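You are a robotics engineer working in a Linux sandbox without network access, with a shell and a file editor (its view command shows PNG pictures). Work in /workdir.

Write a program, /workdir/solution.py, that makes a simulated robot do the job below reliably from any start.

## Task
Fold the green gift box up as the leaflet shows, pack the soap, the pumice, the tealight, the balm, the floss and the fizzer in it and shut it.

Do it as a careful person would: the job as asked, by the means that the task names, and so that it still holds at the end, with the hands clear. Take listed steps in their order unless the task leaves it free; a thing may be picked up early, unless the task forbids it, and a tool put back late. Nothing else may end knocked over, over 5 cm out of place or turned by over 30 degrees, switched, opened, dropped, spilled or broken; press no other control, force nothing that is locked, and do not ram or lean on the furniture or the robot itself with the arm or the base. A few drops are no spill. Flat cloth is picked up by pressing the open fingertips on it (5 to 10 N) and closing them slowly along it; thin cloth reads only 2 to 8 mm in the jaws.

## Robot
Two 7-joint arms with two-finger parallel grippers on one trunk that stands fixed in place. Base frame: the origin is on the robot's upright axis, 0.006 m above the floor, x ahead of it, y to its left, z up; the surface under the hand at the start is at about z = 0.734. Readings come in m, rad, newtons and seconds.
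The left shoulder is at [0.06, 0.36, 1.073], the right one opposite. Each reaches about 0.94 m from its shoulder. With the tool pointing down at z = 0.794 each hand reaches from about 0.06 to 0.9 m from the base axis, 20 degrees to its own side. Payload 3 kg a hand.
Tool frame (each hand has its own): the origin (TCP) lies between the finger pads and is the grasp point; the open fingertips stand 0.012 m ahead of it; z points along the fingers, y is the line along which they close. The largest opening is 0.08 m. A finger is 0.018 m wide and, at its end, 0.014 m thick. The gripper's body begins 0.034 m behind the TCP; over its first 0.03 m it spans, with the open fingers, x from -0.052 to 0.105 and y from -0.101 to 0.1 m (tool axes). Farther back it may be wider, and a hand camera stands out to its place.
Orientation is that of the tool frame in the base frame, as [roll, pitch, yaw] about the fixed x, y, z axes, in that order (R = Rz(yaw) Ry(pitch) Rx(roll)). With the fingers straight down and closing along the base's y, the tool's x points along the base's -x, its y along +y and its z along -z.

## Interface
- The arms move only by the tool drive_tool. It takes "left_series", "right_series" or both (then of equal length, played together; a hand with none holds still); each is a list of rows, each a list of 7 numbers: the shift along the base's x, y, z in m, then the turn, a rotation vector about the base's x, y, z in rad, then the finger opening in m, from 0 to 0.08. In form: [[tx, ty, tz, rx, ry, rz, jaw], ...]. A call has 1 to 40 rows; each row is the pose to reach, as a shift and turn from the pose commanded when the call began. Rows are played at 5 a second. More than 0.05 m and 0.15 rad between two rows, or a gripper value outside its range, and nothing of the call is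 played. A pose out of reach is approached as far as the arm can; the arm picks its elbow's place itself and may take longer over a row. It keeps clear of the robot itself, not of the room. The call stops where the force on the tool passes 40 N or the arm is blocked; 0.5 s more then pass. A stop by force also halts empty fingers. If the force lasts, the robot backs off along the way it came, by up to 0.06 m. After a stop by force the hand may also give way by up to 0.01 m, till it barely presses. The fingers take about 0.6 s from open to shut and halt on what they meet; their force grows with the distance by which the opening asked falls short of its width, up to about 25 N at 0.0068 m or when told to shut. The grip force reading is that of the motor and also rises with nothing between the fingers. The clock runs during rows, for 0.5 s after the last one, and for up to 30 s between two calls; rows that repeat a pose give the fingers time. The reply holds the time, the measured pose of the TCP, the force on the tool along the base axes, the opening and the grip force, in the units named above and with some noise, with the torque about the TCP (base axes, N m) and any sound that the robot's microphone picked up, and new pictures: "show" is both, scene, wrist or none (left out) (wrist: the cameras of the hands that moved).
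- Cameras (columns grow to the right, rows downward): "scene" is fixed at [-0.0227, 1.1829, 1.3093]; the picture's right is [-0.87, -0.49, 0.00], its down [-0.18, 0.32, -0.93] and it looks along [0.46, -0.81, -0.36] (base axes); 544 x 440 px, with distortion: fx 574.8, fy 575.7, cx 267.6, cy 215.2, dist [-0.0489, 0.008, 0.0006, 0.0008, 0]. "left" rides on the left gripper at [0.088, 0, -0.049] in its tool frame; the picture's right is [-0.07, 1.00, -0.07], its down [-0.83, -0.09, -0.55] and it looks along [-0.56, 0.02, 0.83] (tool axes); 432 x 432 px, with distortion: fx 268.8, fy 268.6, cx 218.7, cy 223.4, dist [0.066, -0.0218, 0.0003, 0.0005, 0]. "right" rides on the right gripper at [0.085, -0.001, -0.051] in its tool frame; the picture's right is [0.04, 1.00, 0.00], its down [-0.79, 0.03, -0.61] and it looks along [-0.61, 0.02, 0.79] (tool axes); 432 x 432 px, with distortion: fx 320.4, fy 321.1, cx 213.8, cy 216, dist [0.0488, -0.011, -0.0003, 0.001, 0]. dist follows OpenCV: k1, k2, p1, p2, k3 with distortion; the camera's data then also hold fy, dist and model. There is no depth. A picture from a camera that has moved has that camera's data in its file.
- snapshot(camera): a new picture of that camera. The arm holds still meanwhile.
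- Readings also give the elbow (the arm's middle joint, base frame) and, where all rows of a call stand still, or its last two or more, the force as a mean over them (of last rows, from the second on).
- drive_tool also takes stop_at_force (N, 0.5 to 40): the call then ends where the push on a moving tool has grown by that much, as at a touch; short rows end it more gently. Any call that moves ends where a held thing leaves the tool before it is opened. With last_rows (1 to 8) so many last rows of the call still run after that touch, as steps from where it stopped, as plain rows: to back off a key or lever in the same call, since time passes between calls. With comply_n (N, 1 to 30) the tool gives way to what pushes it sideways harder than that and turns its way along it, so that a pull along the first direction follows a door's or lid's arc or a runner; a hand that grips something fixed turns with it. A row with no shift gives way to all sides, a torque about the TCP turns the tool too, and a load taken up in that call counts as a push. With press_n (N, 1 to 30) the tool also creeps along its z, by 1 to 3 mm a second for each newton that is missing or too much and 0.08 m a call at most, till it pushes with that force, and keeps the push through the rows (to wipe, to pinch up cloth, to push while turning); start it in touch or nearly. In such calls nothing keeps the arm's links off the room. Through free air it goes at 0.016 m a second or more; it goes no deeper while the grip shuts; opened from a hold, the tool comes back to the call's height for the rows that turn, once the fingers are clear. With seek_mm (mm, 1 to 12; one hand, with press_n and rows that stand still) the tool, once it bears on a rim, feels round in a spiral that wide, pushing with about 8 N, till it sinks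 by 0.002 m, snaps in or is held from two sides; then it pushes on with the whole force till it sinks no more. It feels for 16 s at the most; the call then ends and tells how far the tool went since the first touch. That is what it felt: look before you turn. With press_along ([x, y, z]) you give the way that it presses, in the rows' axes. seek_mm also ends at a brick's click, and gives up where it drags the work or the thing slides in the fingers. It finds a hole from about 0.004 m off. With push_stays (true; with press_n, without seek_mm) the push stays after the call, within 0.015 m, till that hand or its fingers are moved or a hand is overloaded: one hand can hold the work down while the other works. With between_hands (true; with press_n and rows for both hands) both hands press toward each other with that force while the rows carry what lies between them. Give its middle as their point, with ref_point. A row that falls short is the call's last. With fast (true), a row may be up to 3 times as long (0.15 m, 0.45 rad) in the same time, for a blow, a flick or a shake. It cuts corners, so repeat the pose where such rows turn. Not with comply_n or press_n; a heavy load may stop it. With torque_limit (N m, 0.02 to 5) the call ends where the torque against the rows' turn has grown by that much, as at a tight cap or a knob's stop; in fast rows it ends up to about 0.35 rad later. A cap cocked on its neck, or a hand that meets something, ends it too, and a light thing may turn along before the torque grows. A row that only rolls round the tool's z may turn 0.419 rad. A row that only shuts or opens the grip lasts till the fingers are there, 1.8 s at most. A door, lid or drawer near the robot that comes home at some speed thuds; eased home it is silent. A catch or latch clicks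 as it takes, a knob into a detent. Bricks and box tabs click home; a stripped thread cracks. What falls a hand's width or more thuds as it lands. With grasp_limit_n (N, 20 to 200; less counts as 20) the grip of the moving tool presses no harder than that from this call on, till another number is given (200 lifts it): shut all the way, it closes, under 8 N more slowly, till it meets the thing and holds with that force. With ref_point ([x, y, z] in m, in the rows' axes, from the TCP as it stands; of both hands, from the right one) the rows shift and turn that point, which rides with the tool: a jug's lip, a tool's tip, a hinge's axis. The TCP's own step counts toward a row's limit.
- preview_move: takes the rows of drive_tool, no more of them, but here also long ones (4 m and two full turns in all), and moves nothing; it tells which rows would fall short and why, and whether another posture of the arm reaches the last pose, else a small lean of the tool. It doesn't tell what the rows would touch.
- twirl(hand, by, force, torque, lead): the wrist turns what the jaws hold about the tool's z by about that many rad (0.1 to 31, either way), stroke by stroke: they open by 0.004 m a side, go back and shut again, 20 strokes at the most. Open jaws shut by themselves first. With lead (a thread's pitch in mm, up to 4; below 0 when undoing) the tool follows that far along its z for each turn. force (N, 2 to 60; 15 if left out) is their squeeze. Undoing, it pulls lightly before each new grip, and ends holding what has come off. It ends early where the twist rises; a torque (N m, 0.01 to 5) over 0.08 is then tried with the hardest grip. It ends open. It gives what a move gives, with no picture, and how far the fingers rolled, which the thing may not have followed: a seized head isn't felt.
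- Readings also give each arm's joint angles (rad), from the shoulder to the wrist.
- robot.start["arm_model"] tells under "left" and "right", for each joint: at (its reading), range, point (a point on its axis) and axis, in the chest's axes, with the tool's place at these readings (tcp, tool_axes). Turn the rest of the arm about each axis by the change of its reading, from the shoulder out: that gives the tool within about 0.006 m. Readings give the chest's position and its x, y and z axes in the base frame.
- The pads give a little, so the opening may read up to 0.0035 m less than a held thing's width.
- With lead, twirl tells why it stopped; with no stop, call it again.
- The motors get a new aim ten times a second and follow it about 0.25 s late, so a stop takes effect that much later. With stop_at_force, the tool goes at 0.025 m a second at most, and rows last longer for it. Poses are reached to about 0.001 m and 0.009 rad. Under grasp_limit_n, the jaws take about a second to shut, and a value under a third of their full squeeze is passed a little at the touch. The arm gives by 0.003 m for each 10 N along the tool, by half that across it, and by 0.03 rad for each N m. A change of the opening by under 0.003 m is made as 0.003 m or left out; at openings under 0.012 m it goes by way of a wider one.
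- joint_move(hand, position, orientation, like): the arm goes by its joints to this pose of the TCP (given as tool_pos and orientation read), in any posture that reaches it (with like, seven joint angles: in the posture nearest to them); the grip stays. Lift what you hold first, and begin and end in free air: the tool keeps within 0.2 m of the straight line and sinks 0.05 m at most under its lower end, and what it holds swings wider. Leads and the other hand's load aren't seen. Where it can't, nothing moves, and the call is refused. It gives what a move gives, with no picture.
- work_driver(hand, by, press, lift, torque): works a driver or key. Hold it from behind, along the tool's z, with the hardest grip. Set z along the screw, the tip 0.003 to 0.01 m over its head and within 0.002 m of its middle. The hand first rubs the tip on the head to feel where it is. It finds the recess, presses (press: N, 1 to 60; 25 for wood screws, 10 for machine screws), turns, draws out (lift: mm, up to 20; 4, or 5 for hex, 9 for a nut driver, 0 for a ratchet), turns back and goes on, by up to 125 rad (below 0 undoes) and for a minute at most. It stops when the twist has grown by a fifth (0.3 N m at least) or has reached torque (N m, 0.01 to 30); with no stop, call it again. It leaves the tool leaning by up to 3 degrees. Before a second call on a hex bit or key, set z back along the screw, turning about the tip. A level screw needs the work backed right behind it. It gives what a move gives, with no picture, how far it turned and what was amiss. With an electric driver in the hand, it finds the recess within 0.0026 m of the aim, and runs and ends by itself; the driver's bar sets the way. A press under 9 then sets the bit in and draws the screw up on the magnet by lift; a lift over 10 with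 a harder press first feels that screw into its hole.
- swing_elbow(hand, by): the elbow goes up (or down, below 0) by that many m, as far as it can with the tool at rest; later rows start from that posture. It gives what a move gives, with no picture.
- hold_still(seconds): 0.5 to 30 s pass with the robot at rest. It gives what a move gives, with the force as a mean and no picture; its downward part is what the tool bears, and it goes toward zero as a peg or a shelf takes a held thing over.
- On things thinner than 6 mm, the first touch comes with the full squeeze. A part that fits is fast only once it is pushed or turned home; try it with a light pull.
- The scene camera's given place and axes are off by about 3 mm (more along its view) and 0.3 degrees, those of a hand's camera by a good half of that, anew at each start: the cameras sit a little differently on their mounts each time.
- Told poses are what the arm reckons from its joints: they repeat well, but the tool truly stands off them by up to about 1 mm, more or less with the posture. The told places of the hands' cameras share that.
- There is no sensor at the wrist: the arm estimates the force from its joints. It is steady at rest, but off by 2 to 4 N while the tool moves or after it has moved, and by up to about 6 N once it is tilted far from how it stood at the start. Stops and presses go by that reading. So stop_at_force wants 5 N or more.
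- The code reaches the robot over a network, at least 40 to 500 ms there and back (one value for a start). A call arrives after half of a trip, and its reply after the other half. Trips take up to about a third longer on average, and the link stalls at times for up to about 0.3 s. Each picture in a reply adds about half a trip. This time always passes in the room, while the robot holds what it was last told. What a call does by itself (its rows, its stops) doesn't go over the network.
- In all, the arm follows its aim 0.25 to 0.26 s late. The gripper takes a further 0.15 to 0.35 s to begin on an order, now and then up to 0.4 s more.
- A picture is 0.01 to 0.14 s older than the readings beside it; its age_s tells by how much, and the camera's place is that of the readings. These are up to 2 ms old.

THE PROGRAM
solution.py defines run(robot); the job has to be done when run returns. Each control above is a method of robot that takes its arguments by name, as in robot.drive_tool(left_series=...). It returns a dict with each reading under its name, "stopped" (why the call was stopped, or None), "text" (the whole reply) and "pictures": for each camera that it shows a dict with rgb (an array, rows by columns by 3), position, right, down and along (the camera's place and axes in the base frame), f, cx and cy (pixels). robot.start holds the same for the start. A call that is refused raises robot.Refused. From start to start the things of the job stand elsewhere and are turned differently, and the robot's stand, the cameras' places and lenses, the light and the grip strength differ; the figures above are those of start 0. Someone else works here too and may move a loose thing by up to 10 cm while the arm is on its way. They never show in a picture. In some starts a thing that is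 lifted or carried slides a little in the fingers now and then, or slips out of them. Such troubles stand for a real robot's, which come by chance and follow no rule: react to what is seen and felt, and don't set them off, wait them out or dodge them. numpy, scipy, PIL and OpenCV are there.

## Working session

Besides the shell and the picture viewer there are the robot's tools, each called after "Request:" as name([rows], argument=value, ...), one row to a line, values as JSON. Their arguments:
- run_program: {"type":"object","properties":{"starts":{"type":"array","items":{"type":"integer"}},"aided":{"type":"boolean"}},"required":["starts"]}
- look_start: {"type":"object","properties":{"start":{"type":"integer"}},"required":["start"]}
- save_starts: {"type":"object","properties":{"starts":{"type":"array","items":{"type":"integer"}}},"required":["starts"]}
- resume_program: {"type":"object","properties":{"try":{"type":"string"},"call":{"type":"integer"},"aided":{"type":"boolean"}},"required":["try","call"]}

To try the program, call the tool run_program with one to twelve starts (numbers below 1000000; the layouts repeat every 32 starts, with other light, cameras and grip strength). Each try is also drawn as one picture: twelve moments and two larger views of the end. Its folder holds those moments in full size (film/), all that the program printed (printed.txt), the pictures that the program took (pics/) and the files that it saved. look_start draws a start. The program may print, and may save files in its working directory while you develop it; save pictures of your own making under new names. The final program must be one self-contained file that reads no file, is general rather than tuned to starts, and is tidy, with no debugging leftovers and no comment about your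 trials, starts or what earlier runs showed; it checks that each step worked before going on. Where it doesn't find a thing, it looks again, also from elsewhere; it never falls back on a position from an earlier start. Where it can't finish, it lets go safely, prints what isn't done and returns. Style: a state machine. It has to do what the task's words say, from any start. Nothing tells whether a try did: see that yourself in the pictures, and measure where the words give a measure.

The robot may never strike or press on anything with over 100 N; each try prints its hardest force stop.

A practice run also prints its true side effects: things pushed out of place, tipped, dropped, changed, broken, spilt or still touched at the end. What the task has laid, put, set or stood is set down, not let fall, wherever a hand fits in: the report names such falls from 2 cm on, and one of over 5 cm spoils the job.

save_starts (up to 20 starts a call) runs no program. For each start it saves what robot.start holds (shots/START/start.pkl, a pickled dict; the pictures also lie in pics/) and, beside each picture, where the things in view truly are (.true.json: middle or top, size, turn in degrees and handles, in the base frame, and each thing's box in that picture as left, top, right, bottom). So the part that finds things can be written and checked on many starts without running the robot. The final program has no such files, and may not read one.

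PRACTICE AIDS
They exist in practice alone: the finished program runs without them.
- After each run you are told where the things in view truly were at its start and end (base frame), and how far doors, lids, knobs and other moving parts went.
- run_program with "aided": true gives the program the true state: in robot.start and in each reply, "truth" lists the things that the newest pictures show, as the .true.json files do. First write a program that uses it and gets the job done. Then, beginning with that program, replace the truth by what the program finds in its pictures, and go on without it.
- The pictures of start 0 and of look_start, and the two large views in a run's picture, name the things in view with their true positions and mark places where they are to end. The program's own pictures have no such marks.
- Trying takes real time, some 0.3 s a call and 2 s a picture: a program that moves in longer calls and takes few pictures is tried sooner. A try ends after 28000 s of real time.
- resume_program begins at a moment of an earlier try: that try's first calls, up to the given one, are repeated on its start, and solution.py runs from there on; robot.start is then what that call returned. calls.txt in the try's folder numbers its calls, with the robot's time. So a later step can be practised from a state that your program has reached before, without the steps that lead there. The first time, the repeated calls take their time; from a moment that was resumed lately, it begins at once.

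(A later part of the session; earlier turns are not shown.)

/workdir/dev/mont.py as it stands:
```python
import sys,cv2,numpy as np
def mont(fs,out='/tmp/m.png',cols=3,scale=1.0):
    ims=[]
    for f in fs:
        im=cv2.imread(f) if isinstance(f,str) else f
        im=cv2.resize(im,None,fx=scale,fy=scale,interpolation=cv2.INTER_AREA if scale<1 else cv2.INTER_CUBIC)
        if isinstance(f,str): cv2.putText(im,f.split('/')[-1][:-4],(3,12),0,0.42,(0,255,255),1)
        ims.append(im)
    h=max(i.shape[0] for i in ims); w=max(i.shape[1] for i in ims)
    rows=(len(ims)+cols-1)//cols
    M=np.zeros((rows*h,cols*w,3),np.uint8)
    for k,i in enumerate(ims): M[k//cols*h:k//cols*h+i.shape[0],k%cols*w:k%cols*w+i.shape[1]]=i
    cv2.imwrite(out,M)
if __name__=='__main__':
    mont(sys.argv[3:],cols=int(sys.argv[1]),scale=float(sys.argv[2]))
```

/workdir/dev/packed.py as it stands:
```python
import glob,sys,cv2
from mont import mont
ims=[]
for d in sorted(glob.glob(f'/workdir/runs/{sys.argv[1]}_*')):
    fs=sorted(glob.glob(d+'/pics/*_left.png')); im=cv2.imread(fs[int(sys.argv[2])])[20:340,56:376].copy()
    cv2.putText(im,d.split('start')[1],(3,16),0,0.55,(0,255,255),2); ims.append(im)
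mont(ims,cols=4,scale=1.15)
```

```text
truly, at the start (base frame, m): green gift box middle [0.627, 0.002, 0.748], turned -174.0 degrees; soap middle [0.673, 0.228, 0.756], turned 77.0 degrees; green gift box inside top [0.627, 0.0, 0.75], turned -174.0 degrees; pumice middle [0.608, -0.335, 0.756], turned -113.0 degrees; tealight middle [0.509, 0.273, 0.756], turned 127.0 degrees; balm middle [0.458, 0.15, 0.755], turned 116.0 degrees; floss middle [0.497, -0.197, 0.756], turned -106.0 degrees; fizzer middle [0.807, -0.286, 0.756], turned 113.0 degrees; green gift box right front ear middle [0.508, 0.073, 0.748], turned to 0.0 degrees (shut 90.0, open 0.0); green gift box inner wall middle [0.613, 0.129, 0.748], turned to 0.0 degrees (shut 90.0, open 0.0); green gift box wall top middle [0.615, 0.107, 0.748], turned to -0.0 degrees (shut 90.0, open 0.0); green gift box front wall middle [0.618, 0.085, 0.748], turned to -0.0 degrees (shut 90.0, open 0.0); green gift box right lid wing middle [0.545, -0.172, 0.748], turned to 0.0 degrees (shut 90.0, open 0.0); green gift box lid flap middle [0.653, -0.231, 0.748], turned to 0.0 degrees (shut 90.0, open 0.0); green gift box lid middle [0.645, -0.158, 0.748], turned to -0.0 degrees (shut 90.0, open 0.0); green gift box right back ear middle [0.527, -0.092, 0.748], turned to 0.0 degrees (shut 90.0, open 0.0)
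truly, at the end (base frame, m): green gift box middle [0.536, 0.008, 0.748], turned -86.0 degrees; green gift box inside top [0.538, 0.008, 0.75], turned -86.0 degrees; green gift box right lid wing middle [0.547, -0.08, 0.773], turned to 87.6 degrees (shut 90.0, open 0.0); green gift box left lid wing middle [0.534, 0.095, 0.773], turned to 87.5 degrees (shut 90.0, open 0.0); green gift box right side middle [0.543, -0.083, 0.768], turned to 91.5 degrees (shut 90.0, open 0.0); green gift box left side middle [0.529, 0.098, 0.768], turned to 91.4 degrees (shut 90.0, open 0.0); green gift box lid middle [0.543, 0.008, 0.787], turned to 92.6 degrees (shut 90.0, open 0.0); green gift box back wall middle [0.601, 0.012, 0.768], turned to 86.5 degrees (shut 90.0, open 0.0); green gift box wall top middle [0.475, 0.003, 0.786], turned to 94.9 degrees (shut 90.0, open 0.0); green gift box lid flap middle [0.484, 0.004, 0.774], turned to 86.3 degrees (shut 90.0, open 0.0); green gift box inner wall middle [0.479, 0.003, 0.767], turned to 84.0 degrees (shut 90.0, open 0.0); green gift box front wall middle [0.472, 0.003, 0.768], turned to 89.2 degrees (shut 90.0, open 0.0); leaflet middle [1.026, -0.147, 0.88], turned -77.0 degrees
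truly, parts that move: green gift box right front ear turns from 90 (shut) to 0 (open) degrees: 0 at the start, -61 to 158.9 on the way, 89.5 at the end; green gift box inner wall turns from 90 (shut) to 0 (open) degrees: 0 at the start, 0 to 109.3 on the way, 84 at the end; green gift box wall top turns from 90 (shut) to 0 (open) degrees: -0 at the start, -0 to 98.5 on the way, 94.9 at the end; green gift box front wall turns from 90 (shut) to 0 (open) degrees: -0 at the start, -0 to 91.6 on the way, 89.2 at the end; green gift box right lid wing turns from 90 (shut) to 0 (open) degrees: 0 at the start, -0.4 to 106.6 on the way, 87.6 at the end; green gift box lid flap turns from 90 (shut) to 0 (open) degrees: 0 at the start, -12.8 to 104.4 on the way, 86.3 at the end; green gift box lid turns from 90 (shut) to 0 (open) degrees: -0 at the start, -0.4 to 92.6 on the way, 92.6 at the end; green gift box right back ear turns from 90 (shut) to 0 (open) degrees: 0 at the start, -60.9 to 155.6 on the way, 89.3 at the end
The box is folded, packed and shut.

start 2030: the program ran to its end; ended at 1028 s after 426 calls; force stops 0; side effects: none; picture: runs/102_start2030/film.png
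truly, at the start (base frame, m): green gift box middle [0.658, 0.029, 0.742], turned 91.0 degrees; soap middle [0.807, -0.185, 0.75], turned -36.0 degrees; green gift box inside top [0.656, 0.029, 0.744], turned 91.0 degrees; pumice middle [0.647, 0.226, 0.75], turned -170.0 degrees; tealight middle [0.692, -0.32, 0.749], turned 51.0 degrees; balm middle [0.565, 0.241, 0.75], turned 11.0 degrees; floss middle [0.776, 0.305, 0.749], turned 130.0 degrees; fizzer middle [0.673, -0.192, 0.75], turned -7.0 degrees; green gift box right back ear middle [0.574, 0.138, 0.742], turned to 0.0 degrees (shut 90.0, open 0.0); green gift box right side middle [0.656, 0.139, 0.742], turned to -0.0 degrees (shut 90.0, open 0.0); green gift box right lid wing middle [0.493, 0.127, 0.742], turned to 0.0 degrees (shut 90.0, open 0.0); green gift box left back ear middle [0.577, -0.083, 0.742], turned to 0.0 degrees (shut 90.0, open 0.0); green gift box left side middle [0.659, -0.082, 0.742], turned to 0.0 degrees (shut 90.0, open 0.0); green gift box left lid wing middle [0.495, -0.074, 0.742], turned to 0.0 degrees (shut 90.0, open 0.0); green gift box right front ear middle [0.74, 0.14, 0.742], turned to 0.0 degrees (shut 90.0, open 0.0); green gift box back wall middle [0.574, 0.028, 0.742], turned to -0.0 degrees (shut 90.0, open 0.0)
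truly, at the end (base frame, m): green gift box middle [0.602, -0.002, 0.742], turned -87.0 degrees; green gift box inside top [0.604, -0.002, 0.744], turned -87.0 degrees; green gift box right lid wing middle [0.611, -0.089, 0.767], turned to 87.6 degrees (shut 90.0, open 0.0); green gift box left lid wing middle [0.602, 0.086, 0.767], turned to 87.5 degrees (shut 90.0, open 0.0); green gift box right side middle [0.606, -0.093, 0.762], turned to 91.6 degrees (shut 90.0, open 0.0); green gift box left side middle [0.598, 0.089, 0.762], turned to 91.5 degrees (shut 90.0, open 0.0); green gift box lid middle [0.609, -0.001, 0.781], turned to 92.5 degrees (shut 90.0, open 0.0); green gift box back wall middle [0.667, 0.001, 0.762], turned to 86.5 degrees (shut 90.0, open 0.0); green gift box wall top middle [0.541, -0.005, 0.78], turned to 92.2 degrees (shut 90.0, open 0.0); green gift box lid flap middle [0.549, -0.004, 0.768], turned to 86.3 degrees (shut 90.0, open 0.0); green gift box inner wall middle [0.545, -0.004, 0.762], turned to 86.8 degrees (shut 90.0, open 0.0); green gift box front wall middle [0.538, -0.005, 0.762], turned to 89.2 degrees (shut 90.0, open 0.0); leaflet middle [1.036, -0.07, 0.874], turned -98.0 degrees
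truly, parts that move: green gift box right back ear turns from 90 (shut) to 0 (open) degrees: 0 at the start, -58.7 to 153.4 on the way, 89.3 at the end; green gift box right side turns from 90 (shut) to 0 (open) degrees: -0 at the start, -0.1 to 154.2 on the way, 91.6 at the end; green gift box right lid wing turns from 90 (shut) to 0 (open) degrees: 0 at the start, 0 to 105.6 on the way, 87.6 at the end; green gift box left back ear turns from 90 (shut) to 0 (open) degrees: 0 at the start, -63.9 to 154.4 on the way, 89.3 at the end; green gift box left side turns from 90 (shut) to 0 (open) degrees: 0 at the start, 0 to 155.8 on the way, 91.5 at the end; green gift box left lid wing turns from 90 (shut) to 0 (open) degrees: 0 at the start, -0.3 to 102.5 on the way, 87.5 at the end; green gift box right front ear turns from 90 (shut) to 0 (open) degrees: 0 at the start, -58.8 to 162 on the way, 89.5 at the end; green gift box back wall turns from 90 (shut) to 0 (open) degrees: -0 at the start, -0.1 to 90.7 on the way, 86.5 at the end
raise_sides: the pumice is no longer under the hand
The box is folded, packed and shut.

start 2033: the program ran to its end; ended at 798 s after 385 calls; force stops 0; side effects: none; picture: runs/102_start2033/film.png
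truly, at the start (base frame, m): green gift box middle [0.569, -0.122, 0.749], turned -115.0 degrees; soap middle [0.525, 0.188, 0.757], turned -48.0 degrees; green gift box inside top [0.57, -0.122, 0.75], turned -115.0 degrees; pumice middle [0.657, 0.094, 0.757], turned 162.0 degrees; tealight middle [0.518, -0.451, 0.755], turned -109.0 degrees; balm middle [0.643, -0.445, 0.756], turned -27.0 degrees; floss middle [0.766, 0.099, 0.757], turned 136.0 degrees; fizzer middle [0.534, -0.382, 0.758], turned -7.0 degrees; green gift box left front ear middle [0.539, 0.014, 0.749], turned to 0.0 degrees (shut 90.0, open 0.0); green gift box inner wall middle [0.453, -0.068, 0.749], turned to -0.0 degrees (shut 90.0, open 0.0); green gift box wall top middle [0.473, -0.077, 0.749], turned to -0.0 degrees (shut 90.0, open 0.0); green gift box front wall middle [0.493, -0.086, 0.749], turned to -0.0 degrees (shut 90.0, open 0.0); green gift box left side middle [0.615, -0.021, 0.749], turned to 0.0 degrees (shut 90.0, open 0.0); green gift box right side middle [0.522, -0.222, 0.749], turned to 0.0 degrees (shut 90.0, open 0.0); green gift box right back ear middle [0.597, -0.256, 0.749], turned to 0.0 degrees (shut 90.0, open 0.0); green gift box left back ear middle [0.69, -0.056, 0.749], turned to 0.0 degrees (shut 90.0, open 0.0)
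truly, at the end (base frame, m): green gift box middle [0.571, -0.001, 0.749], turned -93.0 degrees; green gift box inside top [0.573, -0.001, 0.75], turned -93.0 degrees; green gift box left lid wing middle [0.581, 0.086, 0.774], turned to 87.6 degrees (shut 90.0, open 0.0); green gift box right lid wing middle [0.571, -0.089, 0.774], turned to 87.5 degrees (shut 90.0, open 0.0); green gift box left side middle [0.577, 0.09, 0.768], turned to 91.7 degrees (shut 90.0, open 0.0); green gift box right side middle [0.566, -0.092, 0.768], turned to 91.5 degrees (shut 90.0, open 0.0); green gift box lid middle [0.579, -0.001, 0.788], turned to 92.5 degrees (shut 90.0, open 0.0); green gift box back wall middle [0.637, -0.005, 0.768], turned to 86.5 degrees (shut 90.0, open 0.0); green gift box wall top middle [0.51, 0.003, 0.787], turned to 91.0 degrees (shut 90.0, open 0.0); green gift box lid flap middle [0.519, 0.002, 0.774], turned to 86.4 degrees (shut 90.0, open 0.0); green gift box inner wall middle [0.514, 0.003, 0.768], turned to 88.0 degrees (shut 90.0, open 0.0); green gift box front wall middle [0.507, 0.003, 0.768], turned to 89.2 degrees (shut 90.0, open 0.0)
truly, parts that move: green gift box left front ear turns from 90 (shut) to 0 (open) degrees: 0 at the start, -60.5 to 164.6 on the way, 89.5 at the end; green gift box inner wall turns from 90 (shut) to 0 (open) degrees: -0 at the start, -0 to 109.3 on the way, 88 at the end; green gift box wall top turns from 90 (shut) to 0 (open) degrees: -0 at the start, -0 to 98.5 on the way, 91 at the end; green gift box front wall turns from 90 (shut) to 0 (open) degrees: -0 at the start, -0.1 to 91.6 on the way, 89.2 at the end; green gift box left side turns from 90 (shut) to 0 (open) degrees: 0 at the start, 0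 to 154.8 on the way, 91.7 at the end; green gift box right side turns from 90 (shut) to 0 (open) degrees: 0 at the start, 0 to 155.2 on the way, 91.5 at the end; green gift box right back ear turns from 90 (shut) to 0 (open) degrees: 0 at the start, -61.9 to 154.6 on the way, 89.3 at the end; green gift box left back ear turns from 90 (shut) to 0 (open) degrees: 0 at the start, -60.5 to 161.8 on the way, 89.3 at the end
The box is folded, packed and shut.
```

```bash
cd /workdir/dev; python packed.py 102 -2; cp /tmp/m.png /tmp/m1.png; python packed.py 102 -1; cp /tmp/m.png /tmp/m2.png; cat ../runs/102_*/printed.txt | sort | uniq -c
```

```text
     12 The box is folded, packed and shut.
      1 pack: stopped in row 18 (left hand): the held thing left the tool; the commanded pose is now the measured one
      1 pack: stopped in row 6 (left hand): the held thing left the tool; the commanded pose is now the measured one
      1 raise_sides: stopped in row 4 (right hand): the held thing left the tool; the commanded pose is now the measured one
      1 raise_sides: stopped in row 6 (right hand): the held thing left the tool; the commanded pose is now the measured one
      1 raise_sides: the floss is no longer under the hand
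      1 raise_sides: the pumice is no longer under the hand
      1 raise_sides: the soap is no longer under the hand
```

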